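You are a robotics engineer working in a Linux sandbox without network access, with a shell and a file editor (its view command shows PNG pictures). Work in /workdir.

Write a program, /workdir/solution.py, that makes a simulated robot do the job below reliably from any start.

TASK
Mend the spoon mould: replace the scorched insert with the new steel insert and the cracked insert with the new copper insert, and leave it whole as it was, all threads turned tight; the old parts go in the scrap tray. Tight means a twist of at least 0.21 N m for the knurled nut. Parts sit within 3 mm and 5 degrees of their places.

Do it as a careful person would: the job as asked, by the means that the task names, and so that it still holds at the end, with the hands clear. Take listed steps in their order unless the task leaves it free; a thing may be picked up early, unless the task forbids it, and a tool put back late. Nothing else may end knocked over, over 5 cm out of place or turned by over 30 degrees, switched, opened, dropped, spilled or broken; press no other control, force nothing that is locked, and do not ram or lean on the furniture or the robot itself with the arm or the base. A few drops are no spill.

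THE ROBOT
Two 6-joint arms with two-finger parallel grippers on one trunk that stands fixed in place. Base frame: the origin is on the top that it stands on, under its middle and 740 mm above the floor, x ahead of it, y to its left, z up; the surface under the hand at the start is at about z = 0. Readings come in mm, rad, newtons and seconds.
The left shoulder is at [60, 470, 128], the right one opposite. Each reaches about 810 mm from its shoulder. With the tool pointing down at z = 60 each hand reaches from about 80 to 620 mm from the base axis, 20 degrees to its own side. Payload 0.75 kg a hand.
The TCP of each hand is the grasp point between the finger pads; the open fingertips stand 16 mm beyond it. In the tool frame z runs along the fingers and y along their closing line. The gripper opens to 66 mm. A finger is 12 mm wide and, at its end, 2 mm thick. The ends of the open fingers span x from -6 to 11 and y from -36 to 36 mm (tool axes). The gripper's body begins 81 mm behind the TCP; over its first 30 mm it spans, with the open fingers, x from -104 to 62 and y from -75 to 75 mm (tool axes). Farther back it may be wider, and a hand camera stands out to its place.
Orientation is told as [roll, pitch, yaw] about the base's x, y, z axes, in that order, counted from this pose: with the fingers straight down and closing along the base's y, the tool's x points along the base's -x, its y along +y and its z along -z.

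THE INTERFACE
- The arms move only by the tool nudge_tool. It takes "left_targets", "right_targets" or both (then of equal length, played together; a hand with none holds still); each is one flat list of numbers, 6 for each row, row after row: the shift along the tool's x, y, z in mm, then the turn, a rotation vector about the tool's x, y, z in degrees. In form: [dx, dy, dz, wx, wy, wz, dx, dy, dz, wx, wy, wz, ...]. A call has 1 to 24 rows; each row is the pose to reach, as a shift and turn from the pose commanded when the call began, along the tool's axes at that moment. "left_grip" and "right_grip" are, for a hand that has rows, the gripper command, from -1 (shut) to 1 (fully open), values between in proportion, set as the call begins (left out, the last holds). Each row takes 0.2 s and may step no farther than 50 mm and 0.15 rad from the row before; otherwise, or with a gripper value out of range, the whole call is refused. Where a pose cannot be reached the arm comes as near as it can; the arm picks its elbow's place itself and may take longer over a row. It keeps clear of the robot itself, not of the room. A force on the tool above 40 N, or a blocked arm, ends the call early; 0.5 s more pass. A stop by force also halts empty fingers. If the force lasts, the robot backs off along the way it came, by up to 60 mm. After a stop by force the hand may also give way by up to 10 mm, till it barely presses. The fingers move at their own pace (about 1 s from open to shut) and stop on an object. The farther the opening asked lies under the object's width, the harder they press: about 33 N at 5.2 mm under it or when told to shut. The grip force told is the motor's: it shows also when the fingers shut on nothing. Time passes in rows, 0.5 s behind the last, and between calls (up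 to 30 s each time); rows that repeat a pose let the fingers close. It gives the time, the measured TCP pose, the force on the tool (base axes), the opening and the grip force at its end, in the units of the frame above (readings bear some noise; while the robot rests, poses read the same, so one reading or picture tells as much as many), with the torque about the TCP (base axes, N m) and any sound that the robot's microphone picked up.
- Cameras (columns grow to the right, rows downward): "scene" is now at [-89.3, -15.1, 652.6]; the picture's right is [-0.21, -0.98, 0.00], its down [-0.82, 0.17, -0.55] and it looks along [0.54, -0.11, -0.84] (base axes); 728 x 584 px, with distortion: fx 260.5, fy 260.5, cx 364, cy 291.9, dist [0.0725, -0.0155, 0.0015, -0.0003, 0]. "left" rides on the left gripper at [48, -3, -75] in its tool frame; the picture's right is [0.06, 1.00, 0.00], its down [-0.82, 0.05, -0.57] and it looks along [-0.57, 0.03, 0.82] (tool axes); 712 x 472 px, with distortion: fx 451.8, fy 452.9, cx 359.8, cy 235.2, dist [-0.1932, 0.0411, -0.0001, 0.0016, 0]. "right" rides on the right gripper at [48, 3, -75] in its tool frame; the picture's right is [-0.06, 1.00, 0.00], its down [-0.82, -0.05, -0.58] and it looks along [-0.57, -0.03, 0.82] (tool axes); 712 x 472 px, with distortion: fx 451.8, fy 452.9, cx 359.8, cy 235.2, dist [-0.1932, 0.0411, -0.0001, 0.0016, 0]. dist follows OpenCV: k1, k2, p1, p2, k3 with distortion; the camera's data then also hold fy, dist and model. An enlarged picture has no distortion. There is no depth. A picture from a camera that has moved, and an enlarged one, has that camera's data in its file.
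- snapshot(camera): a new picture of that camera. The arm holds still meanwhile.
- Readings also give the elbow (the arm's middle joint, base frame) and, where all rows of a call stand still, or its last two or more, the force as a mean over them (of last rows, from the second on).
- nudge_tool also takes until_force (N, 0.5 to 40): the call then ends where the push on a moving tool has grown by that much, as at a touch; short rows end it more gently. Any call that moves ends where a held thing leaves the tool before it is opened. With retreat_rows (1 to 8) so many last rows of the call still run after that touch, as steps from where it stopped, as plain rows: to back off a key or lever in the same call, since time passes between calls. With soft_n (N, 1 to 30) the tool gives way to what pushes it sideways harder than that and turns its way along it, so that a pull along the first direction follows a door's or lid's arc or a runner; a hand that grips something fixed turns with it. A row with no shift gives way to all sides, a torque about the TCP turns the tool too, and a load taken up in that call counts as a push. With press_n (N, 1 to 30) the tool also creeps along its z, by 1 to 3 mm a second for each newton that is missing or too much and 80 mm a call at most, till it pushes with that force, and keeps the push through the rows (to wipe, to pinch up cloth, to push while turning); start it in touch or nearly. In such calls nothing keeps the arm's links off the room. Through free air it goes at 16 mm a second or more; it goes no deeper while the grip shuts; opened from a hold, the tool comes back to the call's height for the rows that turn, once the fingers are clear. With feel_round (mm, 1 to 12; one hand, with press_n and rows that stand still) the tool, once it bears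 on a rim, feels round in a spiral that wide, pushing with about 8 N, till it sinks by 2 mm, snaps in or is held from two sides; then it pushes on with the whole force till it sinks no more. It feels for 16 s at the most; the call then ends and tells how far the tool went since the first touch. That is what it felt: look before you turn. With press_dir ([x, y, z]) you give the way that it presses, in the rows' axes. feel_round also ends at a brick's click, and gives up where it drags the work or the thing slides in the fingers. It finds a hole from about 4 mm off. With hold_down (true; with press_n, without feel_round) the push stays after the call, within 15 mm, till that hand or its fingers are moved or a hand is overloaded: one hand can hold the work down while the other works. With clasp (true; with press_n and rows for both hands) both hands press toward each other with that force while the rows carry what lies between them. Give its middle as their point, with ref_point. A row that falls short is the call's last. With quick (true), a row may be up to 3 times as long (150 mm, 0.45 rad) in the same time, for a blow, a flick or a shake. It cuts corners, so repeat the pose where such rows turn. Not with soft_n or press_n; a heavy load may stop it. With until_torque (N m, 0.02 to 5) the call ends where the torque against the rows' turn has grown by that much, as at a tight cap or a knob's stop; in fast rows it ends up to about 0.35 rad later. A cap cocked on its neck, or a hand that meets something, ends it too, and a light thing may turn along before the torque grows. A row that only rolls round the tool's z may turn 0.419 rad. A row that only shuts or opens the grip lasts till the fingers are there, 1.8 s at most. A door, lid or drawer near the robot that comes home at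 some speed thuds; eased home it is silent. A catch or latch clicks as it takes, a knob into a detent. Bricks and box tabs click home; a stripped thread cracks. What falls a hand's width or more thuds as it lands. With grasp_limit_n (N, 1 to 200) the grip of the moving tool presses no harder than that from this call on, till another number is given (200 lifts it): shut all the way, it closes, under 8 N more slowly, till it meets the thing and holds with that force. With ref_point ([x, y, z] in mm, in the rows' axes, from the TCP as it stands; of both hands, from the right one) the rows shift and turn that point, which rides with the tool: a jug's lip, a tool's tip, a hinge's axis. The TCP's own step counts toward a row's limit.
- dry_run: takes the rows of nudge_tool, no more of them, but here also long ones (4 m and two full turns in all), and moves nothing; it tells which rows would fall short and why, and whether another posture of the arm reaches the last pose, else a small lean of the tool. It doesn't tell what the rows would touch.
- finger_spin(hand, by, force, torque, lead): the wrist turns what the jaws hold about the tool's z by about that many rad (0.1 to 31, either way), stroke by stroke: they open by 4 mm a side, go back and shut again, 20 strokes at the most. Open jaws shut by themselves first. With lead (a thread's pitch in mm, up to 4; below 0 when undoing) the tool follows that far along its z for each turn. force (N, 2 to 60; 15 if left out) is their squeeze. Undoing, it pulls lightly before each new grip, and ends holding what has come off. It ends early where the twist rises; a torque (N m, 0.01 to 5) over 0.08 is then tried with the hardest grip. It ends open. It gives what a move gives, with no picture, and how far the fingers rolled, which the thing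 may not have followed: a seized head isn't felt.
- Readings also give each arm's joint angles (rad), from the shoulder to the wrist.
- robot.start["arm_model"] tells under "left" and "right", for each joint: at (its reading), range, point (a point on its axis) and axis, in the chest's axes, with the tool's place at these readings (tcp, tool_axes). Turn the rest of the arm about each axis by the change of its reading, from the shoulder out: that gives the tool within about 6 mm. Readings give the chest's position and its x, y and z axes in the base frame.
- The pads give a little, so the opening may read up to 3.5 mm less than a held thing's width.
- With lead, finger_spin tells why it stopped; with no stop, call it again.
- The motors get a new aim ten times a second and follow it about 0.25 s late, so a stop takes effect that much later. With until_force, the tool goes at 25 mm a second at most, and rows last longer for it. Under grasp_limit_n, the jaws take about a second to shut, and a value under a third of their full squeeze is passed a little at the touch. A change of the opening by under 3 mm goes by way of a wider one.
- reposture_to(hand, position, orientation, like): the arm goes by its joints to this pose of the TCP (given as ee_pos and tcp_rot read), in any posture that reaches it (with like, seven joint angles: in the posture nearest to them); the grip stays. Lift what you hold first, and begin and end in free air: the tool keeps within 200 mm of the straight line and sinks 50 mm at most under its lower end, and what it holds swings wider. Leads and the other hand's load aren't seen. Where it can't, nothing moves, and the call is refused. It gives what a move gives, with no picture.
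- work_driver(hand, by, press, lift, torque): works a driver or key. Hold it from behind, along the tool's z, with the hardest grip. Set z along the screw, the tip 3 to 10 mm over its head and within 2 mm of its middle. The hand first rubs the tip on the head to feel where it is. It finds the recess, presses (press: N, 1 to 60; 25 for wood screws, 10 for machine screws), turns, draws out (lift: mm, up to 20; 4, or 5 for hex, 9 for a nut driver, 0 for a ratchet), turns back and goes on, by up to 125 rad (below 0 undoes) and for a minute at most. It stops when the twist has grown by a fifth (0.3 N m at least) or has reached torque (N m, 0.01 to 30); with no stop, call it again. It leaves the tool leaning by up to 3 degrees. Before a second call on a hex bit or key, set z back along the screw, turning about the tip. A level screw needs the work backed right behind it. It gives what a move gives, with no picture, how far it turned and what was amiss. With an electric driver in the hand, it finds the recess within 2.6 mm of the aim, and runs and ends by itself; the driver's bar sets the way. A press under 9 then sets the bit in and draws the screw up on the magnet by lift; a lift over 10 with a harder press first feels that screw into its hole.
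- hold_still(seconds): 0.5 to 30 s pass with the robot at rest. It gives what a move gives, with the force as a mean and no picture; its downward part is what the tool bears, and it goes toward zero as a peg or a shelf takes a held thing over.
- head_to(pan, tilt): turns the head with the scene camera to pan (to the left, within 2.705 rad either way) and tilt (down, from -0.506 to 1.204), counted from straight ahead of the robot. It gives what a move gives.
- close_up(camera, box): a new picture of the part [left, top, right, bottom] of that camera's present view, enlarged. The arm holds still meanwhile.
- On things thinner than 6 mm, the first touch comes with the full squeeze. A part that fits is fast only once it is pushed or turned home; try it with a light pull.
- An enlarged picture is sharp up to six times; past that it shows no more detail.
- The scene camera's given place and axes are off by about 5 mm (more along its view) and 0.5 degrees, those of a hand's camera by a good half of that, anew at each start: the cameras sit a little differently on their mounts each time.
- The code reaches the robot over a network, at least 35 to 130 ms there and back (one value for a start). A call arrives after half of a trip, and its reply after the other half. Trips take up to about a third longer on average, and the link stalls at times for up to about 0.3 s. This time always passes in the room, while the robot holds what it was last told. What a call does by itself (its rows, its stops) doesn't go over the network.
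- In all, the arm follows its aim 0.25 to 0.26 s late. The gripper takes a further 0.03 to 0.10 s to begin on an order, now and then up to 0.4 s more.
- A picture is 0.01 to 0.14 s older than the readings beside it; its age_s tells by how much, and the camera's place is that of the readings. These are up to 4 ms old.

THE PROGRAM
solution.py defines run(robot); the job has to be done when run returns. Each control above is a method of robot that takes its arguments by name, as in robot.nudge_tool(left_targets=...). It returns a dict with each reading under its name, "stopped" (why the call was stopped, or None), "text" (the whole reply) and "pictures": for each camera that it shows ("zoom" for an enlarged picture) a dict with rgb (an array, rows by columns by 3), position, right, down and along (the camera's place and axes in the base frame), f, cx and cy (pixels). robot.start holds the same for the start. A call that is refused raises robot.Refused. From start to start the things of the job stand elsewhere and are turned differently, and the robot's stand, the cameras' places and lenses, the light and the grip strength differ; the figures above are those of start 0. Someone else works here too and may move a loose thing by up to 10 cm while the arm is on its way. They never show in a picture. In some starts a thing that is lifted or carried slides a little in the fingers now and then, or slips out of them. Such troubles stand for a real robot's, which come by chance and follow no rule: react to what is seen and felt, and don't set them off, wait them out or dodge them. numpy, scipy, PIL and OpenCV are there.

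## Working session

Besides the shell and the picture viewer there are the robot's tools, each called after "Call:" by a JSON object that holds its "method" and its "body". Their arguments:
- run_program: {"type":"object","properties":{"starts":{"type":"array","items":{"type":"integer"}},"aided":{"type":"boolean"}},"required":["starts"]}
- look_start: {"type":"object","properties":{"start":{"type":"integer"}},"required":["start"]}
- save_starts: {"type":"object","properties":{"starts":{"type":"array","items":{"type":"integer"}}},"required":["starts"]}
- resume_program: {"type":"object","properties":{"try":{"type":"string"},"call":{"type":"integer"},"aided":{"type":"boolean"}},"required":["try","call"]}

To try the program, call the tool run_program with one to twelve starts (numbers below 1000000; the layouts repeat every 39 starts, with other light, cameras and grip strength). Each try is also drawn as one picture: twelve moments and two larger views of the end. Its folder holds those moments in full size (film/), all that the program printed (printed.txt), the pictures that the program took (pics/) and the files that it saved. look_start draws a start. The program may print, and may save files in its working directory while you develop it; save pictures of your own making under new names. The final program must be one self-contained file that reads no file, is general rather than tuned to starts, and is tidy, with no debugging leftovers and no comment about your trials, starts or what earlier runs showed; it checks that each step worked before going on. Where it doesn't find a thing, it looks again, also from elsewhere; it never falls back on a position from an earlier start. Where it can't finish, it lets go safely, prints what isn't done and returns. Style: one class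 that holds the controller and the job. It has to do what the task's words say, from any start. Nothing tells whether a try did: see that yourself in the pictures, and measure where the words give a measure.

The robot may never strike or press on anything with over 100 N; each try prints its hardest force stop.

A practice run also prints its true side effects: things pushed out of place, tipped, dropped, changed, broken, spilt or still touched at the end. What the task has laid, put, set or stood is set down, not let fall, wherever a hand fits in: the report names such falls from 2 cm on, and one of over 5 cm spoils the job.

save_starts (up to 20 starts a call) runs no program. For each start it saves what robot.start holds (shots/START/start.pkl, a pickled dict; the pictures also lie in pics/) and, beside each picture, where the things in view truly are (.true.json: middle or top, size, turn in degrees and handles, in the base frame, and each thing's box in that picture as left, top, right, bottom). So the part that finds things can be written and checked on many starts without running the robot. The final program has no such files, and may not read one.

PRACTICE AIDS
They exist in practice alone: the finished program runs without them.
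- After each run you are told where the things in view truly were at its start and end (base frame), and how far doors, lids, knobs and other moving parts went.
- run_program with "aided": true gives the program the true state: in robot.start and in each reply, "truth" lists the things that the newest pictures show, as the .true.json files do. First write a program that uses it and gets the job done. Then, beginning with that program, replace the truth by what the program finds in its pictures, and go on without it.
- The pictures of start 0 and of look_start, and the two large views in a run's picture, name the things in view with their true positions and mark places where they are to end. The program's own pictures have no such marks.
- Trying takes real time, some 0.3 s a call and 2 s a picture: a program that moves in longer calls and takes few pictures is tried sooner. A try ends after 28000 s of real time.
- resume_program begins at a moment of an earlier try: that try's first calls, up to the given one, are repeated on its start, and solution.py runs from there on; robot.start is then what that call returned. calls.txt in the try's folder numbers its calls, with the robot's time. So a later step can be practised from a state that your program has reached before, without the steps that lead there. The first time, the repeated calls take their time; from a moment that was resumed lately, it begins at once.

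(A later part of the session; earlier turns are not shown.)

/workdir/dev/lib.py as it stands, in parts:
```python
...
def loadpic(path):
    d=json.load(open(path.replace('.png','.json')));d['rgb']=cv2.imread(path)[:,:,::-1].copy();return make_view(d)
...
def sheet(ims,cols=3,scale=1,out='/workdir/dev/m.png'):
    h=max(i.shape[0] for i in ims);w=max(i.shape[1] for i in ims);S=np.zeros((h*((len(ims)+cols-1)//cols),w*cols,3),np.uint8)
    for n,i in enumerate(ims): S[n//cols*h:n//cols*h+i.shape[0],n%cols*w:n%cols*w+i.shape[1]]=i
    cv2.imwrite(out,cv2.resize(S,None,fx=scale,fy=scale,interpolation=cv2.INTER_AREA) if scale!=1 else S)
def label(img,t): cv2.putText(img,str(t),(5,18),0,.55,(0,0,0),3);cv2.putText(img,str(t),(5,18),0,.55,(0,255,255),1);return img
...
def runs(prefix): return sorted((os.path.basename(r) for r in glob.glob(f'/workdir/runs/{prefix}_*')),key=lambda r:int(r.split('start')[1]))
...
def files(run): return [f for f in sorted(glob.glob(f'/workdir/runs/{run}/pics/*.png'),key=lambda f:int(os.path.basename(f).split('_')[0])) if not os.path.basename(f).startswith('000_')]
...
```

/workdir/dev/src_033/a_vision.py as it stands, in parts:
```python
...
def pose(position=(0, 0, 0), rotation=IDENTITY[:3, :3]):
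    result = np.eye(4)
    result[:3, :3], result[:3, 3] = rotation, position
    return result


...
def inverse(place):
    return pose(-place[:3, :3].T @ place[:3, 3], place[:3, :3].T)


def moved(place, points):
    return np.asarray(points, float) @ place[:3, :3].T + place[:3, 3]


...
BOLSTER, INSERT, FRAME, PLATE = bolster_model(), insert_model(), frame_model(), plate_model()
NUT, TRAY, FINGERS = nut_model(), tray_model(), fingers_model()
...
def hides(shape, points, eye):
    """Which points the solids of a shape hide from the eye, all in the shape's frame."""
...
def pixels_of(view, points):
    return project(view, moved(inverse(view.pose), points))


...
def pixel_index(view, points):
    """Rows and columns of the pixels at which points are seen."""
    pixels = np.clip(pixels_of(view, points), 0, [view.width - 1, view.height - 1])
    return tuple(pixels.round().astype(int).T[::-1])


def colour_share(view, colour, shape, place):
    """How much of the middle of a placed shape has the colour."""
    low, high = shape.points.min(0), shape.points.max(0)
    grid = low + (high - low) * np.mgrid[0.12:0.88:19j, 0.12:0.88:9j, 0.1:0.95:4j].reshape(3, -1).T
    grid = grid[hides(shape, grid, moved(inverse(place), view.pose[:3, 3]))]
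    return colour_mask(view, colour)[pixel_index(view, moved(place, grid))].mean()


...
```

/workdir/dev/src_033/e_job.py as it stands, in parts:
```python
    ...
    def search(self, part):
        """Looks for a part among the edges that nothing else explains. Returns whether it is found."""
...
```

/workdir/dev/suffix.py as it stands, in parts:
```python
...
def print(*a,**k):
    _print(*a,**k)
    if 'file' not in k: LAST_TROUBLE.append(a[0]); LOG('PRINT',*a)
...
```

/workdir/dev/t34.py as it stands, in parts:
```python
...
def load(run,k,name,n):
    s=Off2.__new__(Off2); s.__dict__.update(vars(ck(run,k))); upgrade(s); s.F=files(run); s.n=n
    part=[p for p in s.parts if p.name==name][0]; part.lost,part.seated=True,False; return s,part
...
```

```bash
cd /workdir; cat dev/suffix.py; ls runs/033_start131; grep -n "=====\|PRINT" runs/033_start131/log.txt | cut -c1-160 | head -30
```

```text
# ======================================================== dev only
import pickle, time, io, base64, traceback, zlib
np.set_printoptions(suppress=True, precision=1, linewidth=200, sign=' ')
SHAPES=dict(BOLSTER=BOLSTER,INSERT=INSERT,FRAME=FRAME,PLATE=PLATE,NUT=NUT,TRAY=TRAY,FINGERS=FINGERS,BOARD=BOARD,GRIPPER=GRIPPER)
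def sname(o):
    for k,v in SHAPES.items():
        if o is v: return k
class P(pickle.Pickler):
    def persistent_id(s,o): return sname(o)
class U(pickle.Unpickler):
    def persistent_load(s,k): return SHAPES[k]
class Spy:
    def __init__(s, robot): s.robot=robot; s.start=robot.start; s.Refused=robot.Refused; s.n=0; s.pics=0; s.log=[]; s.truth=[]; s.seen={}
    def __getattr__(s, name):
        f=getattr(s.robot,name)
        def g(**k):
            if time.time()-T0>4300: raise KeyError('out of real time')
            r=f(**k); s.n+=1; s.pics+=len(r.get('pictures') or ())
            if r.get('pictures') and r.get('truth'):
                s.truth=r['truth']; held=[a.held.name for a in D.arms if a.held]
                for t in s.truth:
                    if 'centre' in t and t['name']!='knurled nut':
                        o=s.seen.get(t['name']); s.seen[t['name']]=(t,t['name'] in held)
                        if o and not o[1] and t['name'] not in held and np.linalg.norm(np.subtract(o[0]['centre'],t['centre']))>8: LOG('MOVED',t['name'],o[0]['centre'],o[0].get('yaw'),'->',t['centre'],t.get('yaw'),'tilt',t.get('tilt'))
            s.log.append((name,k,{a:b for a,b in r.items() if a not in('pictures',)}))
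            if r.get('stopped'): LOG('STOPPED',r['stopped'])
            snd=[l for l in r['text'].split('\n') if 'sound' in l.lower() or 'heard' in l.lower()]
            if snd: LOG('SOUND',snd)
            return r
        return g
LAST_TROUBLE=[]; _print=print
def print(*a,**k):
    _print(*a,**k)
    if 'file' not in k: LAST_TROUBLE.append(a[0]); LOG('PRINT',*a)
FITS=[]; D=None; T0=time.time()
def LOG(*a):
    with open('log.txt','a') as f: print('%4d %5.0f p%d'%(D.robot.n,D.readings['clock'],D.robot.pics),*a,file=f)
_fit=fit
def fit(view,pieces,pivot,spread,screens=(),tries=2000):
    m,s=_fit(view,pieces,pivot,spread,screens,tries)
    FITS.append(dict(pic=getattr(view,'index',-1),pose=view.pose,pieces=[(sname(a),b) for a,b in pieces],screens=[(sname(a),b) for a,b in screens],motion=m,score=s,pivot=pivot,spread=spread,tries=tries,opening=getattr(view,'opening',None),mount=getattr(view,'mount',None)))
    return m,s
def six(A): return '%s %s'%(A[:3,3],np.degrees(Rotation.from_matrix(A[:3,:3]).as_euler('xyz')))
class Dev(MouldMender):
    tm=None
    def true_of(s,part):
        T=s.robot.truth
        for t in T:
            if t['name']=='mould bolster': s.tm=shift(*t['centre'][:2],6)@turn('z',t['yaw'])
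        if s.tm is None or s.mould is None: return ''
        c=[t for t in T if t['name']==('knurled nut' if part.shape is NUT else part.name)]
        if not c: return ''
        here=(inverse(s.mould)@(part.place if not any(a.held is part for a in s.arms) else [s.hand(a)@a.in_hand for a in s.arms if a.held is part][0]))[:3,3]
        ps=[(moved(inverse(s.tm),[*t['centre'][:2],t['foot_top_z'][0]]),t) for t in c]
        p,t=min(ps,key=lambda q:np.linalg.norm(q[0]-here))
        return 'TRUE %s yaw %d tilt %s'%(p,(t['yaw']-yaw_of(s.tm)+180)%360-180,t.get('tilt'))
    def rel(s,place): return six(inverse(s.mould)@place)
    def glance(s,arm):
        v=super().glance(arm); v.index=s.robot.pics; v.opening=s.opening(arm); v.mount=arm.mount; return v
    def scan(s,c,r):
        v=super().scan(c,r); v.index=s.robot.pics; return v
    def sight(s,arm):
        before=s.hand(arm); n=len(FITS)
        try: return super().sight(arm)
        finally:
            d=difference(s.hand(arm),before)
            LOG(' sight',arm.side,['%.2f'%f['score'] for f in FITS[n:]],'fix',d[:3],np.degrees(d[3:]),*(('held',s.rel(s.hand(arm)@arm.in_hand),s.true_of(arm.held)) if arm.held else ()))
    def check_grip(s,arm,view):
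        n=len(FITS); part=arm.held
        try: return super().check_grip(arm,view)
        finally: LOG(' grip',['%.2f'%f['score'] for f in FITS[n:]],six(arm.in_hand@part.grip),'w',s.opening(arm),'at',s.rel(s.hand(arm)@arm.in_hand),s.true_of(part))
    def observe(s,arm,part,near):
        try: return super().observe(arm,part,near)
        finally: LOG(' observe',part.name,'%.2f'%FITS[-1]['score'],s.rel(part.place),s.true_of(part))
    def search(s,part):
        r=None; n=s.robot.pics; t=time.process_time()
        try: r=super().search(part); return r
        finally: LOG(' SEARCH',part.name,r,'pics',s.robot.pics-n,'cpu %.0f'%(time.process_time()-t),*((s.rel(part.place),'t%.0f'%tilt_of(part.place),s.true_of(part)) if part.place is not None else ()))
    def take(s,part,arm,grip,width=None):
        LOG(' TAKE',part.name,arm.side,'makeshift %s lean %.0f air %.1f'%(width,tilt_of(part.place@grip@FROM_ABOVE),way_in((part.place@grip)[None],width,s.solids(part))[0]) if width else 'proper','tilt %.0f'%tilt_of(part.place),six(grip))
        return super().take(part,arm,grip,width)
    def drag(s,part):
        LOG(' DRAG',part.name,s.rel(part.place),s.true_of(part)); return super().drag(part)
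    def set_down(s,arm,spot):
        LOG(' PUT',arm.held.name,arm.side,spot[:3,3],'tilt %.0f lean %.0f'%(tilt_of(spot),tilt_of(spot@inverse(arm.in_hand)@FROM_ABOVE)))
        return super().set_down(arm,spot)
    def feel(s,arm,path,*a,**k):
        n=s.robot.n; z=s.hand(arm)[2,3]; z0=s.reading(arm)[2,3]; r=super().feel(arm,path,*a,**k)
        LOG(' feel',r,'plan',np.array([hand_at(arm,a)[2,3]-z for a in path[:s.robot.n-n]]),'got',np.array([c[2][arm.side+'_ee_pos'][2]-z0 for c in s.robot.log[n:]]),'F',np.array([c[2][arm.side+'_wrist_force'][2] for c in s.robot.log[n:]]).round().astype(int))
        return r
    def settle(s,arm,goal,tolerance=0.55,lever=40):
        n=s.robot.n; d0=difference(goal,s.hand(arm)); super().settle(arm,goal,tolerance,lever); d=difference(goal,s.hand(arm))
        LOG(' settle',s.robot.n-n,d0[:3],'->',d[:3],np.degrees(d[3:]),'sag',arm.sag*1000)
    def travel(s,arm,goal,opening=None):
        super().travel(arm,goal,opening); LOG(' travel',arm.side,goal[:3,3],'miss',difference(goal,s.hand(arm))[:3])
    def roll(s,arm,end,*a,**k):
        r=super().roll(arm,end,*a,**k); LOG(' roll',end,'q %.3f'%arm.angles[5],'w',s.opening(arm),s.readings[arm.side+'_grasp_force'],'z %.1f'%s.hand(arm)[2,3],'T',s.readings[arm.side+'_ft_torque'][2],r or ''); return r
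    drops=0; drop_next=False
    def drive(s,arm,path,free,opening=None):
        if arm.held and len(path)>9 and free and (s.drop_next or DROP and s.drops<4 and RNG.random()<DROP):
            part=arm.held
            blocks=[obstacle(s.mould,(125,45),0),outline_of(s.tray),*map(outline_of,s.loose())]
            places=[hand_at(arm,a)@arm.in_hand for a in path]
            over=[k for k,p in enumerate(places[:-1]) if k and min(gap(moved(p,footprint(part)),b).min() for b in blocks)<3]
            k=RNG.choice(over) if over else RNG.integers(1,len(path)-1); s.drops+=1; s.drop_next=False
            super().drive(arm,path[:k+1],False); LOG('DROP',part.name,s.rel(s.held_at(arm)),'over',len(over),'of',len(path))
            try: s.send(arm,[arm.aim],min(66,s.opening(arm)+9)); s.send(arm,[arm.aim@shift(z=-30)]); s.send(arm,[arm.aim],0)
            finally: raise RuntimeError('dropped on purpose')
        return super().drive(arm,path,free,opening)
    def checkpoint(s,k):
        last=max([i+1 for i,c in enumerate(s.robot.log) if c[0]=='nudge_tool'],default=0)
        open('ck_%02d_%d.pkl'%(k,last+BASE),'wb').write(s.save())
    def recognise(s,view,part,guess):
        r=super().recognise(view,part,guess)
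        if r[1]>.5 and r[2]>0 and view.index!=getattr(s,'_v',0) or not part.lost: s._v=view.index; LOG('  recognise',part.name,view.index,'%.2f %.0f'%r[1:],s.rel(r[0]))
        return r
    def find_mould(s):
        n=len(FITS); m=s.mould
        try: return super().find_mould()
        finally: LOG(' find_mould',['%.2f'%f['score'] for f in FITS[n:]][:8],*(() if m is None else (six(inverse(m)@s.mould),)))
    def save(s):
        st={k:v for k,v in s.__dict__.items() if k not in('robot','readings')}
        if st['head'] is not None: st['head']=SimpleNamespace(**{k:v for k,v in vars(st['head']).items() if k not in('rgb','masked')})
        b=io.BytesIO(); P(b).dump(st); return b.getvalue()
    def steps(s): return super().steps()[FIRST:LAST]
    def recover(s):
        LOG('RECOVER',repr(LAST_TROUBLE[-1:])); super().recover()
    def tighten(s,nut,*a):
        n=s.robot.n
        try: super().tighten(nut,*a)
        finally: LOG(' twist',[c[2][nut.arm.side+'_ft_torque'][2] for c in s.robot.log[n:] if c[0]=='nudge_tool' and len(c[1].get(nut.arm.side+'_targets',()))==6 and abs(c[1][nut.arm.side+'_targets'][5]-3)<1e-3])
    def lift(s,arm,rise):
        n=s.robot.n; a=s.hand(arm); r=super().lift(arm,rise); LOG(' lift',r,s.robot.n-n,rise,difference(s.hand(arm),a)[:3],'sag',arm.sag*1000); return r
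    def attempt(s,name,step,*args):
        k=([n[0] for n in MouldMender.steps(s)]+[name]).index(name)
        s.checkpoint(k)
        LOG('=====',k,name,'real %.0f'%(time.time()-T0))
        return super().attempt(name,step,*args)
def run(robot):
    global D,RNG
    RNG=np.random.default_rng(int(robot.start['pictures']['scene']['rgb'].sum()) if robot.start.get('pictures') else 1)
    D=Dev.__new__(Dev); D.robot=Spy(robot); D.readings=robot.start
    if STATE: D.__dict__.update(U(io.BytesIO(zlib.decompress(base64.b64decode(STATE)))).load())
    else: D.__init__(D.robot)
    for p in (D.tray,*D.parts): p.reach=535 if p.long else 570; p.misses=getattr(p,'misses',0)
    if not hasattr(D,'chance'):
        D.chance=np.random.default_rng(0)
        for a in D.arms: a.width,a.makeshift=(a.held.width if a.held else 0),False
        for b in D.relay: b.bottom=-np.inf
    try: (EXPERIMENT or Dev.mend)(D)
    except Exception as e:
        LOG(traceback.format_exc()); print('FAILED',repr(e)[:150])
    finally:
        print('calls',D.robot.n,'clock',D.readings['clock'],'real %.0f'%(time.time()-T0))
        pickle.dump(dict(log=D.robot.log,fits=FITS),open('log.pkl','wb'))
EXPERIMENT=None; DROP=0
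calls.txt
ck_00_0.pkl
ck_01_26.pkl
ck_02_26.pkl
ck_03_95.pkl
ck_04_169.pkl
ck_05_213.pkl
ck_06_331.pkl
ck_21_334.pkl
film
film.png
log.pkl
log.txt
pics
printed.txt
solution.py
1:   0     0 p0 ===== 0 finding the things real 0
47:  27    36 p19 ===== 1 making room real 104
48:  27    36 p19 ===== 2 taking off the left nut real 107
85:  96   158 p23 ===== 3 taking off the right nut real 316
125: 170   285 p27 ===== 4 taking off the sprue plate real 583
147: 214   336 p36 ===== 5 taking off the retainer frame real 692
167: 251   378 p44 PRINT While taking off the retainer frame: dropped on purpose.
210: 332   495 p68 ===== 6 telling the inserts apart real 1047
212: 335   502 p69 PRINT While telling the inserts apart: neither insert looks scorched.
222: 345   502 p79 PRINT While telling the inserts apart: neither insert looks scorched.
232: 355   502 p89 PRINT While telling the inserts apart: neither insert looks scorched.
242: 365   502 p99 PRINT While telling the inserts apart: neither insert looks scorched.
252: 375   502 p109 PRINT While telling the inserts apart: neither insert looks scorched.
262: 385   502 p119 PRINT While telling the inserts apart: neither insert looks scorched.
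272: 395   502 p129 PRINT While telling the inserts apart: neither insert looks scorched.
282: 405   502 p139 PRINT While telling the inserts apart: neither insert looks scorched.
292: 415   502 p149 PRINT While telling the inserts apart: neither insert looks scorched.
302: 425   502 p159 PRINT While telling the inserts apart: neither insert looks scorched.
303: 425   502 p159 ===== 21 letting go real 1277
304: 425   502 p159 PRINT Not done: telling the inserts apart, scrapping the scorched insert, fitting the steel insert, scrapping the cracked insert, fitting th
305: 425   502 p159 PRINT calls 425 clock 501.9 real 1277
```

```bash
cd /workdir; cat > dev/t36.py <<'EOF'
exec(open('/workdir/dev/lib.py').read())
import re
ims=[]
for pre in ('031','032','033','030','029','028','027','026'):
  for run in runs(pre):
    L=open(f'/workdir/runs/{run}/log.txt').read()
    m=re.search(r'p(\d+) ===== 6 telling',L)
    if not m: continue
    n=int(m.group(1))
    d=pickle.load(open(f'/workdir/runs/{run}/log.pkl','rb'))
    fs=[f for f in d['fits'] if f['pic']==n+1]
    if len(fs)<5: print(run,n,len(fs)); continue
    v=loadpic(files(run)[n]); v.pose=fs[1]['pose']
    ims.append((run,v,[fs[1]['pieces'][0][1],fs[3]['pieces'][0][1]],[f['score'] for f in fs[:5]]))
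pickle.dump(ims,open('/workdir/dev/ident.pkl','wb'))
print(len(ims))
EOF
python dev/t36.py; ls runs/033_start131/pics | sed -n 68,76p
```

```text
51
208_zoom.png
209_zoom.json
209_zoom.png
211_right.json
211_right.png
213_right.json
213_right.png
238_right.json
238_right.png
```

```bash
cd /workdir; sed -n 330,566p src/a_vision.py
```

```text
def direction_index(vectors):
    angles = np.arctan2(vectors[..., 1], vectors[..., 0])
    return np.round(angles * DIRECTIONS / np.pi).astype(int) % DIRECTIONS


def thin_out(view, points, steps, count, margin):
    """At most about so many of the edge points, spread evenly over the picture."""
    pixels = project(view, points)
    lengths = np.linalg.norm(project(view, points + steps) - pixels, axis=1)
    inside = (pixels > -margin) & (pixels < np.array([view.width, view.height]) + margin)
    run = np.cumsum(lengths * (inside.all(1) & (points[:, 2] > 20)))
    keep = np.diff(np.floor(np.r_[0, run] / max(2, run.max(initial=0) / count))) > 0
    return points[keep], steps[keep]


def match(view, motions, points, steps):
    """Pairs the edge points, after each of the motions, with like edges of the picture."""
    rotations = motions[:, :3, :3].transpose(0, 2, 1)
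    points = points @ rotations + motions[:, None, :3, 3]
    pixels = project(view, points)
    along = project(view, points + 0.2 * steps @ rotations) - pixels
    along /= np.linalg.norm(along, axis=-1, keepdims=True) + 1e-12
    across = np.stack([-along[..., 1], along[..., 0]], -1)
    columns = np.clip(np.round(pixels[..., 0]).astype(int), 0, view.width - 1)
    rows = np.clip(np.round(pixels[..., 1]).astype(int), 0, view.height - 1)
    seen = ((columns > 2) & (columns < view.width - 3) & (rows > 2) & (rows < view.height - 3)
            & ~view.masked[rows, columns])
    partner = view.nearest[direction_index(across), rows, columns]
    offset = view.edges[partner] - pixels
    miss = (offset * across).sum(-1)
    distance2 = miss ** 2 + np.maximum(np.abs((offset * along).sum(-1)) - 1, 0) ** 2
    return SimpleNamespace(points=points, pixels=pixels, across=across, miss=miss, seen=seen,
                           distance2=distance2, weight=view.strength[partner] * seen)


def fit(view, pieces, pivot, spread, screens=(), tries=2000):
    """The motion that best lays placed shapes onto the picture's edges, and its score (0 to 1).

    The motion is expected to be of the size of spread: three shifts along, and three turns in
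    degrees about, the axes of the pivot. Screens are placed shapes that may hide the pieces.
    """
    to_camera = inverse(view.pose)
    axes = to_camera @ pivot
    spread = np.r_[spread[:3], np.radians(spread[3:])]

    def motions(guesses):
        return axes @ twists(guesses * spread) @ inverse(axes)

    def edges(guess, count, margin):
        motion = view.pose @ motions(guess[None])[0] @ to_camera
        points, steps = visible_edges([(shape, motion @ place) for shape, place in pieces],
                                      view.pose[:3, 3], screens)
        back = to_camera @ inverse(motion)
        return thin_out(view, moved(back, points), steps @ back[:3, :3].T, count, margin)

    def agreement(pairs, width):
        seen = pairs.seen.sum(1)
        total = (pairs.weight * np.exp(-pairs.distance2 / (2 * width ** 2))).sum(1)
        return total / np.maximum(seen, max(20, 0.7 * np.median(seen)))

    def improve(guesses, points, steps, widths):
        for width in widths:
            pairs = match(view, motions(guesses), points, steps)
            slopes = np.stack([((project(view, pairs.points + 0.01 * axis) - pairs.pixels)
                                * pairs.across).sum(-1) * 100 for axis in axes[:3, :3].T], -1)
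            levers = (pairs.points - axes[:3, 3]) @ axes[:3, :3] - (guesses * spread)[:, None, :3]
            jacobian = np.concatenate([slopes, np.cross(levers, slopes)], -1) * spread
            weight = pairs.weight / (width + pairs.distance2 / width) ** 2 * min(1, 80 / len(points))
            weighted = (jacobian * weight[..., None]).transpose(0, 2, 1)
            pull = weighted @ pairs.miss[..., None] - guesses[..., None]
            guesses = guesses + np.linalg.solve(weighted @ jacobian + np.eye(6), pull)[..., 0]
        scores = agreement(pairs, 1.3)
        best = np.argmax(scores - 0.002 * (guesses ** 2).sum(1))
        return guesses[best], scores[best]

    points, steps = edges(np.zeros(6), 320, 40)
    if len(points) < 20 or not len(view.edges):
        return IDENTITY, 0.0
    guesses = np.random.default_rng(0).normal(size=(tries, 6))
    guesses[0] = 0
    rough = np.concatenate([agreement(match(view, motions(batch), points[::2], steps[::2]), 5)
                            for batch in np.array_split(guesses, 1 + tries // 1000)])
    guesses = guesses[np.r_[0, np.argsort(-rough)[:min(30, tries // 20)]]]
    guess, _ = improve(guesses, points, steps, (6, 5, 4, 3, 3, 2.5, 2, 2, 1.5, 1.5, 1.2, 1.2))
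    points, steps = edges(guess, 1200, 40)
    if len(points) < 20:
        return IDENTITY, 0.0
    guess, score = improve(guess[None], points, steps, (2, 1.5, 1.2, 1, 1, 0.8, 0.8, 0.8))
    return view.pose @ motions(guess[None])[0] @ to_camera, score


def refine(view, shape, place, pivot, spreads, screens=(), tries=2000):
    """The fitted pose of one shape and its score; later spreads are tried while the fit is poor."""
    results = []
    for spread in spreads:
        spread = (*spread[:5], 0) if shape is NUT else spread
        motion, score = fit(view, [(shape, place)], pivot, spread, screens, tries)
        results.append((motion @ place, score))
        if score > 0.55:
            break
    return max(results, key=score_of)


def evidence(view, points, steps):
    """The share of these edges that a picture shows, and that in the direction where it is least."""
    points, steps = moved(inverse(view.pose), points), steps @ view.pose[:3, :3]
    pairs = match(view, IDENTITY[None], *thin_out(view, points, steps, 2000, 0))
    found = (pairs.weight * np.exp(-pairs.distance2 / 3.4))[0]
    weights = (pairs.across[0] @ np.array(circle(1)).T) ** 4 * pairs.seen.T
    return found.sum() / max(20, pairs.seen.sum()), (found @ weights / (weights.sum(0) + 1)).min()


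def score_of(result):
    return result[1]


def merit_of(result):
    return result[2]


def without(view, things):
    """A copy of the view that lacks the edges of these things, each a list of placed shapes."""
    known = np.zeros(view.masked.shape, np.uint8)
    for pieces in things:
        motion, score = fit(view, pieces, pieces[0][1], (2, 2, 1, 0.5, 0.5, 1), tries=400)
        if score > 0.4:
            pieces = [(shape, motion @ place) for shape, place in pieces]
            known[pixel_index(view, visible_edges(pieces, view.pose[:3, 3])[0])] = 1
    return find_edges(SimpleNamespace(**vars(view)), cv2.dilate(known, np.ones((5, 5), np.uint8)) > 0)


# ---------------------------------------------------------------- searching pictures

def edge_plane(view, z, colour, cell, border, barred=()):
    """The picture's edges that border on a colour, laid onto the level plane at height z.

    For each direction there is a map of how close the plane's cells are to such an edge.
    """
    near = cv2.dilate(colour_mask(view, colour).astype(np.uint8), np.ones((7, 7), np.uint8))
    chosen = near[tuple(np.clip(view.edges.astype(int), 0, None).T[::-1])] > 0
    spots = on_plane(view, view.edges, z)
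    along = on_plane(view, view.edges + view.normals[:, ::-1] * [1, -1], z) - spots
    chosen &= (spots > [-100, -620]).all(1) & (spots < [620, 520]).all(1)
    for block in barred:
        chosen &= gap(spots, block) > 0
    if not chosen.any():
        return None
    spots, directions = spots[chosen], direction_index(along[chosen])
    origin = spots.min(0) - border
    cells = np.round((spots - origin) / cell).astype(int)
    maps = []
    for index in range(DIRECTIONS):
        seeds = np.ones(cells.max(0) + int(border / cell), np.uint8)
        seeds[tuple(cells[(directions - index + 1) % DIRECTIONS <= 2].T)] = 0
        maps.append(np.exp(-np.minimum(cv2.distanceTransform(seeds, cv2.DIST_L2, 3), 9) ** 2 / 3))
    return SimpleNamespace(spots=spots, origin=origin, cell=cell, maps=maps)


def slide(plane, points, steps, corner, extent):
    """How many points of an outline lie on edges, for each place of it within a rectangle."""
    starts = np.round((points[:, :2] + corner - plane.origin) / plane.cell).astype(int)
    total = np.zeros((extent / plane.cell).astype(int) + 1, np.float32)
    for (i, j), index in zip(starts, direction_index(steps)):
        total += plane.maps[index][i:i + total.shape[0], j:j + total.shape[1]]
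    return total


def peak_of(scores):
    return np.array(np.unravel_index(np.argmax(scores), scores.shape))


def sweep(view, shape, top, floor, colour, count):
    """Rough poses, best first, of a shape that lies flat near the height floor.

    Its edges at the height top are slid and turned over the picture.
    """
    on_top = np.abs(shape.points[:, 2] - top) < 0.1
    every = max(1, on_top.sum() // 70)
    points, steps = shape.points[on_top][::every], shape.steps[on_top][::every]
    radius = np.linalg.norm(points[:, :2], axis=1).max()
    cell = max(1.5, radius / 50)
    plane = edge_plane(view, floor + top, colour, cell, radius + 4 * cell)
    if plane is None:
        return []
    corner, best, best_yaw = plane.spots.min(0), 0, 0
    for yaw in np.arange(0, 360 if shape is INSERT else 180, np.degrees(2 * cell / radius)):
        rotation = turn("z", yaw)
        total = slide(plane, moved(rotation, points), moved(rotation, steps), corner,
                      np.ptp(plane.spots, axis=0))
        best, best_yaw = np.maximum(best, total), np.where(total > best, yaw, best_yaw)
    found = []
    while len(found) < count and best.max() > 0.3 * len(points):
        i, j = peak = peak_of(best)
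        found.append(shift(*(corner + peak * cell), floor) @ turn("z", best_yaw[i, j]))
        cv2.circle(best, (int(j), int(i)), int(20 / cell), 0, -1)
    return found


def sweep_tumbled(view, shape, height, stances, colour, barred, count):
    """Rough poses, best first, of a shape that lies in one of the stances, with any heading.

    Only their direction from the camera is found; their distance goes by the given height.
    """
    eye, tile = view.pose[:3, 3], 120
    middle = (shape.points.min(0) + shape.points.max(0)) / 2
    radius = np.linalg.norm(shape.points - middle, axis=1).max()
    cell = np.clip(radius / 18, 1.5, 3.5)
    plane = edge_plane(view, height, colour, cell, 2 * radius + 2 * tile, barred)
    if plane is None:
        return []
    coarse = SimpleNamespace(points=shape.points[::3], steps=3 * shape.steps[::3], boxes=shape.boxes,
                             posts=shape.posts)
    turns = [turn("z", yaw) @ stance @ shift(*-middle) for stance in stances
             for yaw in np.arange(0, 360, np.degrees(2.5 * cell / radius))]
    corners, crowds = np.unique(plane.spots // tile * tile, axis=0, return_counts=True)
    found, extent = [], np.full(2, tile)
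    for corner in corners[np.argsort(-crowds)[:min(12, (crowds > 30).sum())]]:
        centre = np.r_[corner + tile / 2, height]
        slant = (centre - eye) / (centre - eye)[2]
        for place in turns:
            points, steps = visible_edges([(coarse, place)], eye - centre)
            points = points - points[:, 2:] * (points + centre - eye) / (points + centre - eye)[:, 2:]
            steps = steps - steps[:, 2:] * slant
            keep = np.diff(np.r_[0, np.cumsum(np.linalg.norm(steps, axis=1))] // (radius / 6)) > 0
            points, steps = points[keep], steps[keep]
            main_direction = np.linalg.eigh(steps.T @ steps)[1][:, 2]
            lengthwise = np.abs(steps @ main_direction) > 0.9 * np.linalg.norm(steps, axis=1)
            shares = [slide(plane, points[some], steps[some], corner, extent) / max(1, some.sum())
                      for some in (lengthwise, ~lengthwise)]
            merit = (np.sqrt(shares[0] * shares[1]) - 0.4) * len(points) ** 0.5
            found.append((shift(*(corner + peak_of(merit) * cell), height) @ place, merit.max()))
    chosen, alike = [], [20, 20, 20, 0.5, 0.5, 0.5]
    for place, _ in sorted(found, key=score_of, reverse=True)[:40 * count]:
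        if all(np.linalg.norm(difference(place, other) / alike) > 1 for other in chosen):
            chosen.append(place)
    return chosen[:count]
```

```bash
cd /workdir; cat > dev/t37.py <<'EOF'
exec(open('/workdir/dev/lib.py').read())
D=pickle.load(open('/workdir/dev/ident.pkl','rb'))
ims=[]
def inner(view,shape,place):
    low, high = shape.points.min(0), shape.points.max(0)
    grid = low + (high - low) * np.mgrid[0.12:0.88:19j, 0.12:0.88:9j, 0.1:0.95:4j].reshape(3, -1).T
    grid = grid[hides(shape, grid, moved(inverse(place), view.pose[:3, 3]))]
    return view.rgb[pixel_index(view, moved(place, grid))].astype(float)
for run,v,pl,sc in D:
    sh=[colour_share(v,'brown',INSERT,p) for p in pl]
    c=[np.median(inner(v,INSERT,p),0) for p in pl]
    w=[np.log((x[0]+5)/(x[2]+5)) for x in c]
    print(run,np.round(sh,2).tolist(),c[0],c[1],'%.2f %.2f diff %.2f'%(*w,w[0]-w[1]),np.round(sc,2).tolist())
    P=pixels_of(v,np.array([p[:3,3] for p in pl])).mean(0).astype(int)
    ims.append(label(np.ascontiguousarray(v.rgb[max(0,P[1]-90):P[1]+60,max(0,P[0]-170):P[0]+170,::-1]),run))
sheet(ims[:30],5,1)
EOF
python dev/t37.py
```

```text
031_start78 [1.0, 0.0] [122.  75.  24.] [97. 89. 78.] 1.48 0.21 diff 1.27 [0.81, 0.85, 0.7, 0.87, 0.74]
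031_start82 [1.0, 0.0] [109.  69.  23.] [90. 85. 76.] 1.40 0.16 diff 1.24 [0.79, 0.85, 0.71, 0.89, 0.75]
031_start83 [1.0, 0.0] [134.  84.  34.] [108.  100.5  95. ] 1.27 0.12 diff 1.15 [0.82, 0.84, 0.69, 0.91, 0.76]
031_start84 [1.0, 0.0] [112.  76.  28.] [87.5 89.  84. ] 1.27 0.04 diff 1.23 [0.67, 0.74, 0.61, 0.77, 0.65]
031_start86 [1.0, 0.0] [125.  81.  34.] [99. 97. 92.] 1.20 0.07 diff 1.13 [0.77, 0.83, 0.69, 0.83, 0.69]
031_start88 [1.0, 0.0] [104.  65.  17.] [85. 81. 72.] 1.60 0.16 diff 1.44 [0.72, 0.83, 0.7, 0.82, 0.68]
031_start89 [1.0, 0.0] [148.  94.  30.] [120. 113. 101.] 1.48 0.16 diff 1.31 [0.72, 0.77, 0.63, 0.78, 0.66]
031_start90 [1.0, 0.0] [165. 107.  46.] [134.  127.  118.5] 1.20 0.12 diff 1.09 [0.79, 0.85, 0.71, 0.85, 0.72]
031_start92 [1.0, 0.0] [119.  76.  29.] [94.5 90.  84. ] 1.29 0.11 diff 1.18 [0.76, 0.81, 0.67, 0.82, 0.69]
031_start94 [1.0, 0.0] [149.  97.  37.] [122. 116. 104.] 1.30 0.15 diff 1.15 [0.81, 0.87, 0.72, 0.87, 0.73]
031_start95 [1.0, 0.0] [124.  82.  32.] [99. 95. 87.] 1.25 0.12 diff 1.13 [0.78, 0.84, 0.71, 0.8, 0.68]
031_start96 [1.0, 0.0] [165. 105.  36.] [137. 127. 112.] 1.42 0.19 diff 1.23 [0.82, 0.85, 0.71, 0.9, 0.76]
032_start117 [1.0, 0.0] [137.  90.  35.] [110.  106.5  97. ] 1.27 0.12 diff 1.15 [0.76, 0.79, 0.65, 0.85, 0.71]
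032_start118 [1.0, 0.0] [108.  71.  24.] [86. 85. 78.] 1.36 0.09 diff 1.27 [0.73, 0.84, 0.7, 0.82, 0.69]
032_start119 [1.0, 0.0] [143.  95.  40.] [116. 112. 104.] 1.19 0.10 diff 1.09 [0.82, 0.89, 0.74, 0.88, 0.74]
032_start120 [1.0, 0.0] [133.  83.  31.] [108.  98.  86.] 1.34 0.22 diff 1.13 [0.8, 0.84, 0.69, 0.88, 0.74]
032_start121 [1.0, 0.0] [129.  82.  32.] [106. 100.  91.] 1.29 0.15 diff 1.14 [0.85, 0.86, 0.71, 0.9, 0.76]
032_start122 [1.0, 0.0] [130.  84.  26.] [105. 100.  87.] 1.47 0.18 diff 1.29 [0.75, 0.8, 0.67, 0.85, 0.71]
032_start123 [1.0, 0.0] [128.   86.5  34. ] [101. 102.  95.] 1.23 0.06 diff 1.17 [0.73, 0.79, 0.66, 0.8, 0.67]
032_start125 [1.0, 0.0] [129.  89.  34.] [103. 104.  96.] 1.23 0.07 diff 1.17 [0.81, 0.87, 0.72, 0.87, 0.73]
032_start129 [1.0, 0.0] [119.  86.  38.] [ 96. 102.  98.] 1.06 -0.02 diff 1.08 [0.75, 0.78, 0.64, 0.83, 0.69]
032_start134 [1.0, 0.0] [141.  90.  33.] [113.  105.   96.5] 1.35 0.15 diff 1.20 [0.83, 0.84, 0.69, 0.88, 0.73]
033_start117 [1.0, 0.0] [137.  90.  35.] [109. 106.  97.] 1.27 0.11 diff 1.16 [0.76, 0.79, 0.65, 0.84, 0.71]
033_start118 [1.0, 0.0] [108.   70.5  24. ] [86. 85. 78.] 1.36 0.09 diff 1.27 [0.73, 0.82, 0.67, 0.82, 0.69]
033_start121 [1.0, 0.0] [129.  82.  32.] [106. 100.  91.] 1.29 0.15 diff 1.14 [0.85, 0.88, 0.74, 0.91, 0.76]
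033_start122 [1.0, 0.0] [130.  84.  26.] [105. 100.  88.] 1.47 0.17 diff 1.30 [0.76, 0.84, 0.7, 0.84, 0.71]
033_start124 [1.0, 0.0] [142.  88.  32.] [114.  104.5  93. ] 1.38 0.19 diff 1.19 [0.79, 0.87, 0.72, 0.83, 0.7]
033_start126 [1.0, 0.0] [136.5  92.   36. ] [111. 111. 102.] 1.24 0.08 diff 1.16 [0.78, 0.87, 0.74, 0.85, 0.73]
033_start127 [1.0, 0.0] [122.  77.  23.] [97. 92. 81.] 1.51 0.17 diff 1.34 [0.73, 0.8, 0.67, 0.82, 0.69]
033_start128 [1.0, 0.0] [137.  88.  28.] [110. 105.  92.] 1.46 0.17 diff 1.29 [0.77, 0.82, 0.68, 0.8, 0.67]
033_start130 [1.0, 0.0] [158. 100.  40.] [131. 121. 109.] 1.29 0.18 diff 1.11 [0.82, 0.88, 0.73, 0.89, 0.74]
033_start131 [1.0, 0.85] [137.  83.  19.] [113. 101.  82.] 1.78 0.30 diff 1.47 [0.81, 0.84, 0.7, 0.85, 0.72]
033_start132 [1.0, 0.0] [131.  85.  30.] [105. 102.  92.] 1.36 0.13 diff 1.23 [0.82, 0.85, 0.72, 0.87, 0.72]
033_start133 [1.0, 0.0] [155. 103.  41.] [126. 122. 111.] 1.25 0.12 diff 1.12 [0.85, 0.93, 0.77, 0.9, 0.76]
029_start39 [1.0, 0.0] [133.  83.  26.] [107.  98.  86.] 1.49 0.21 diff 1.29 [0.8, 0.81, 0.66, 0.87, 0.73]
029_start40 [1.0, 0.0] [131.  87.  32.] [106. 105.  96.] 1.30 0.09 diff 1.21 [0.8, 0.85, 0.69, 0.87, 0.73]
029_start41 [1.0, 0.0] [134.  84.  30.] [108. 100.  88.] 1.38 0.19 diff 1.18 [0.84, 0.91, 0.76, 0.9, 0.75]
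029_start42 [1.0, 0.0] [111.  68.  27.] [89. 82. 76.] 1.29 0.15 diff 1.14 [0.8, 0.87, 0.73, 0.87, 0.72]
029_start44 [1.0, 0.0] [132.   84.5  30. ] [106. 100.  89.] 1.36 0.17 diff 1.20 [0.78, 0.83, 0.7, 0.87, 0.74]
029_start46 [1.0, 0.0] [142.5  90.   34. ] [115. 107.  96.] 1.33 0.17 diff 1.16 [0.78, 0.85, 0.7, 0.84, 0.71]
029_start48 [1.0, 0.0] [133.  86.  31.] [109. 103.  92.] 1.34 0.16 diff 1.18 [0.81, 0.87, 0.71, 0.89, 0.76]
029_start49 [1.0, 0.0] [113.  73.  26.] [90. 88. 81.] 1.34 0.10 diff 1.24 [0.75, 0.79, 0.65, 0.82, 0.68]
029_start52 [1.0, 0.0] [146.  94.  36.] [121. 113. 103.] 1.30 0.15 diff 1.15 [0.78, 0.85, 0.7, 0.86, 0.73]
029_start54 [1.0, 0.0] [111.  74.  26.] [87. 87. 81.] 1.32 0.07 diff 1.25 [0.84, 0.87, 0.74, 0.84, 0.7]
029_start58 [1.0, 0.0] [147.  95.  33.] [121. 114.  99.] 1.39 0.19 diff 1.19 [0.81, 0.85, 0.71, 0.87, 0.74]
027_start1 [1.0, 0.0] [116.  75.  31.] [94. 92. 89.] 1.21 0.05 diff 1.16 [0.78, 0.82, 0.68, 0.86, 0.72]
027_start3 [1.0, 0.0] [129.5  81.   28. ] [105.  97.  85.] 1.41 0.20 diff 1.20 [0.82, 0.89, 0.74, 0.9, 0.76]
027_start4 [1.0, 0.01] [149.  92.  29.] [122. 110.  95.] 1.51 0.24 diff 1.27 [0.83, 0.85, 0.7, 0.89, 0.75]
027_start7 [1.0, 0.01] [153. 100.  43.] [127. 117. 103.] 1.19 0.20 diff 0.99 [0.6, 0.82, 0.69, 0.8, 0.68]
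027_start10 [1.0, 0.0] [118.  76.  29.] [96.  92.  85.5] 1.29 0.11 diff 1.18 [0.78, 0.87, 0.73, 0.87, 0.72]
027_start18 [1.0, 0.0] [127.  78.  27.] [104.  95.  86.] 1.42 0.18 diff 1.24 [0.84, 0.9, 0.75, 0.89, 0.75]
```

View /workdir/dev/m.png

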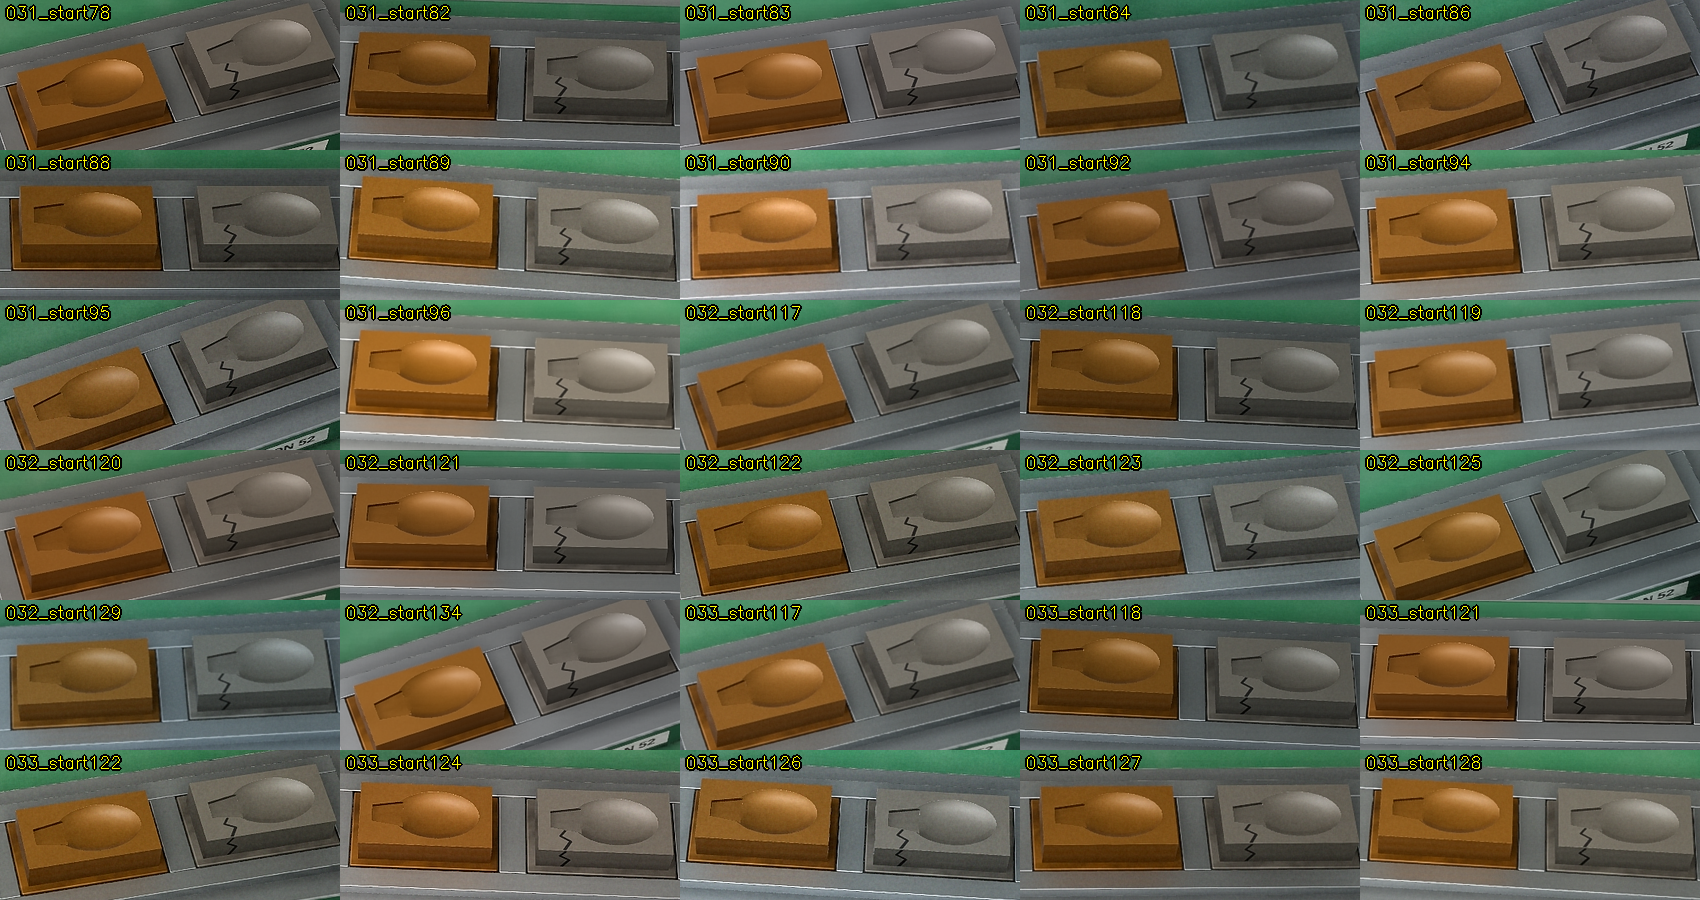

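```bash
cd /workdir; cat > dev/t38.py <<'EOF'
exec(open('/workdir/dev/lib.py').read())
import re,collections
S=collections.defaultdict(list)
SH=dict(BOLSTER=BOLSTER,INSERT=INSERT,FRAME=FRAME,PLATE=PLATE,NUT=NUT,TRAY=TRAY)
def inner(view,shape,place):
    low, high = shape.points.min(0), shape.points.max(0)
    grid = low + (high - low) * np.mgrid[0.12:0.88:19j, 0.12:0.88:9j, 0.1:0.95:4j].reshape(3, -1).T
    grid = grid[hides(shape, grid, moved(inverse(place), view.pose[:3, 3]))]
    hsv=cv2.cvtColor(cv2.blur(view.rgb, (3, 3)), cv2.COLOR_RGB2HSV)
    return hsv[pixel_index(view, moved(place, grid))].astype(float)
for pre in ('031','032','033','029'):
  for run in runs(pre):
    d=pickle.load(open(f'/workdir/runs/{run}/log.pkl','rb'));F=files(run)
    seen=collections.Counter()
    for l in open(f'/workdir/runs/{run}/log.txt'):
        m=re.search(r'p(\d+)  observe ([a-z ]+) (0\.\d+)',l) 
        k=re.search(r'recognise ([a-z ]+) (\d+) (0\.\d+)',l)
        if m: n,name,sc,cam=int(m.group(1)),m.group(2),float(m.group(3)),'hand'
        elif k: n,name,sc,cam=int(k.group(2)),k.group(1),float(k.group(3)),'head'
        else: continue
        if sc<.65 or seen[name,cam]>=2: continue
        fs=[f for f in d['fits'] if f['pic']==n and len(f['pieces'])==1 and f['pieces'][0][0]==('INSERT' if 'insert' in name else 'NUT' if 'nut' in name else 'PLATE' if 'plate' in name else 'FRAME' if 'frame' in name else 'TRAY') and abs(f['score']-sc)<.03]
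        if not fs or cam=='head' and len([f for f in d['fits'] if f['pic']==n])>6: continue
        f=fs[-1]; seen[name,cam]+=1
        v=loadpic(F[n-1]); v.pose=f['pose']
        h=inner(v,SH[f['pieces'][0][0]],f['motion']@f['pieces'][0][1]); h[:,0]=(h[:,0]+20)%180-20
        S[name.replace('left ','').replace('right ',''),cam].append((run,n,np.median(h,0),h))
pickle.dump(dict(S),open('/workdir/dev/cols.pkl','wb'))
for k in sorted(S):
    a=np.array([x[2] for x in S[k]]); print(k,len(a),'hue',np.percentile(a[:,0],[0,5,50,95,100]),'sat',np.percentile(a[:,1],[0,5,50,95,100]),'val',np.percentile(a[:,2],[0,50,100]))
EOF
python dev/t38.py; sed -n 1,75p src/c_parts.py
```

```text
('copper insert', 'hand') 80 hue [10. 11. 13. 13. 14.] sat [ 48.  106.  182.5 216.  229. ] val [120.  180.5 251. ]
('copper insert', 'head') 93 hue [10. 11. 12. 13. 16.] sat [ 86.  101.  153.  198.8 219. ] val [131. 194. 253.]
('cracked insert', 'hand') 74 hue [14.  15.7 20.  90.  95. ] sat [ 5.   7.  22.  41.3 50. ] val [111.  145.2 185. ]
('cracked insert', 'head') 28 hue [14.  14.7 20.5 33.2 66. ] sat [15.5 17.1 32.  53.5 56. ] val [ 86.  98. 130.]
('nut', 'hand') 192 hue [  0.  15.  90. 110. 128.] sat [ 3.   3.  12.  37.4 46. ] val [ 24.  58. 135.]
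('nut', 'head') 123 hue [  0.  15.  60. 120. 120.] sat [ 0.   5.  15.  48.8 73. ] val [ 15.  45. 100.]
('retainer frame', 'hand') 92 hue [  0.   11.3  94.  110.5 120. ] sat [ 1.   3.   8.  21.5 30. ] val [167.5 203.5 253. ]
('retainer frame', 'head') 33 hue [  8.    9.2  53.   99.4 113. ] sat [ 3.   3.6  7.  16.4 17. ] val [134. 167. 245.]
('scorched insert', 'hand') 88 hue [14. 15. 16. 16. 17.] sat [116.  121.4 159.  183.8 192. ] val [115. 163. 225.]
('scorched insert', 'head') 21 hue [13. 15. 16. 17. 17.] sat [139. 158. 197. 211. 217.] val [ 91. 136. 172.]
('scrap tray', 'hand') 80 hue [ 2.   4.9 15.  20.1 30. ] sat [ 18.   26.8 152.5 195.  208. ] val [ 65.  110.5 190. ]
('scrap tray', 'head') 96 hue [3. 3. 3. 4. 4.] sat [185.  194.5 201.  214.2 228. ] val [150. 195. 241.]
('sprue plate', 'hand') 94 hue [104. 104. 105. 106. 108.] sat [ 75.   90.6 112.  136.  144. ] val [146.  181.  233.5]
('sprue plate', 'head') 79 hue [103. 104. 104. 105. 106.] sat [163.  175.  199.  211.2 217. ] val [ 97. 133. 175.]
('steel insert', 'hand') 83 hue [ 13.   16.1  78.  101.  107. ] sat [ 1.   5.   9.  22.9 29. ] val [ 87. 150. 255.]
('steel insert', 'head') 80 hue [  6.  11.  65. 105. 150.] sat [ 1.   2.   8.  29.1 93. ] val [123.  189.5 237. ]


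# ---------------------------------------------------------------- the parts and room for them

BOARD_TOP, TRAY_FLOOR = 6, 4
TABLE_VIEWS = [((240, -70, 0), 480), ((270, 130, 0), 300), ((240, -260, 0), 300)]
PITCH, THREAD_LENGTH = 1.25, 7.5
SNUG, TIGHT = 0.3, 0.6
STROKE = PITCH * ROLL_LIMIT / np.pi
AMPLE_ROOM = 25
LOOKOUT = shift(17, 0, -60)
INSERT_SIDES = np.array([(0, -4, 1), (0, 4, 1), (-4, 0, 1), (4, 0, 1)]) / 17 ** 0.5
ATTEMPTS = 10


def opening_for(width):
    return min(66, width + 14)


def make_part(name, shape, colour, seat=None):
    """A loose thing; one with a seat, given in the mould's frame, starts out in it.

    Its entry is the height over the seat at which it first meets the mould.
    """
    size, width, grip, entry = next(values for kind, *values in (
        (NUT, (30, 30, 17), 29, (0, 0, 19), 18.6), (INSERT, (72, 42, 23), 34, (-3, 0, 27), 7),
        (PLATE, (240, 56, 16), 56, (-3, 0, 19.5), 34.6), (FRAME, (240, 56, 16), 56, (-3, 0, 19.5), 50.6),
        (TRAY, (130, 170, 30), 0, (0, 0, 0), 0)) if kind is shape)
    return SimpleNamespace(
        name=name, shape=shape, colour=colour, size=np.array(size, float), width=width, entry=entry,
        long=size[0] > 100, reach=535 if size[0] > 100 else 570, opening=opening_for(width),
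        grip=shift(*grip) @ FROM_ABOVE, seat=seat, seated=seat is not None, lost=False, place=None,
        spot=None, arm=None, misses=0)


def footprint(part):
    """Points round the underside of a part and along its middle."""
    x, y = (np.linspace(-side / 2, side / 2, 2 + int(side / 11)) for side in part.size[:2])
    return np.array([*((i, j, 0) for i in x for j in y[[0, -1]]), *((i, 0, 0) for i in x[2:-2:2]),
                     *((i, j, 0) for i in x[[0, -1]] for j in y[1:-1])])


def middle_of(part):
    return shift(z=part.size[2] / 2)


def hand_outline(opening):
    """A few points on the outside of the gripper, in the tool frame."""
    fingers = [(x, opening / 2 + 2 + 0.43 * (16 - z), z) for x in (-6, 11) for z in (16, 6, -6, -20)]
    points = np.array(fingers + [(x, opening / 2 + 42, -30) for x in (-25, 25)]
                      + [(-35, 75, -81), (35, 75, -81), (62, 20, -66), (-80, 25, -81), (-125, 25, -81),
                         (-45, 45, -200), (45, 45, -200)])
    return np.vstack([points, points * [1, -1, 1]])


def obstacle(place, half, top, radius=0, bottom=-np.inf):
    """An upright block of that half size, grown all round by the radius."""
    return SimpleNamespace(place=level(place, 0), half=np.array(half), radius=radius,
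                           top=top, bottom=bottom)


def outline_of(part):
    return obstacle(part.place, part.size[:2] / 2, 0)


def blocks_of(part, place):
    """The room that a part takes up, and that which the fingers need beside it."""
    top = place[2, 3] + part.size[2]
    if part.shape is NUT:
        return [obstacle(place, (0, 0), top, 28)]
    return [obstacle(place, part.size[:2] / 2, top), obstacle(place, (12, part.opening / 2 + 10), top)]


def gap(points, block):
    """Level distance of points from an obstacle; below zero within it."""
```

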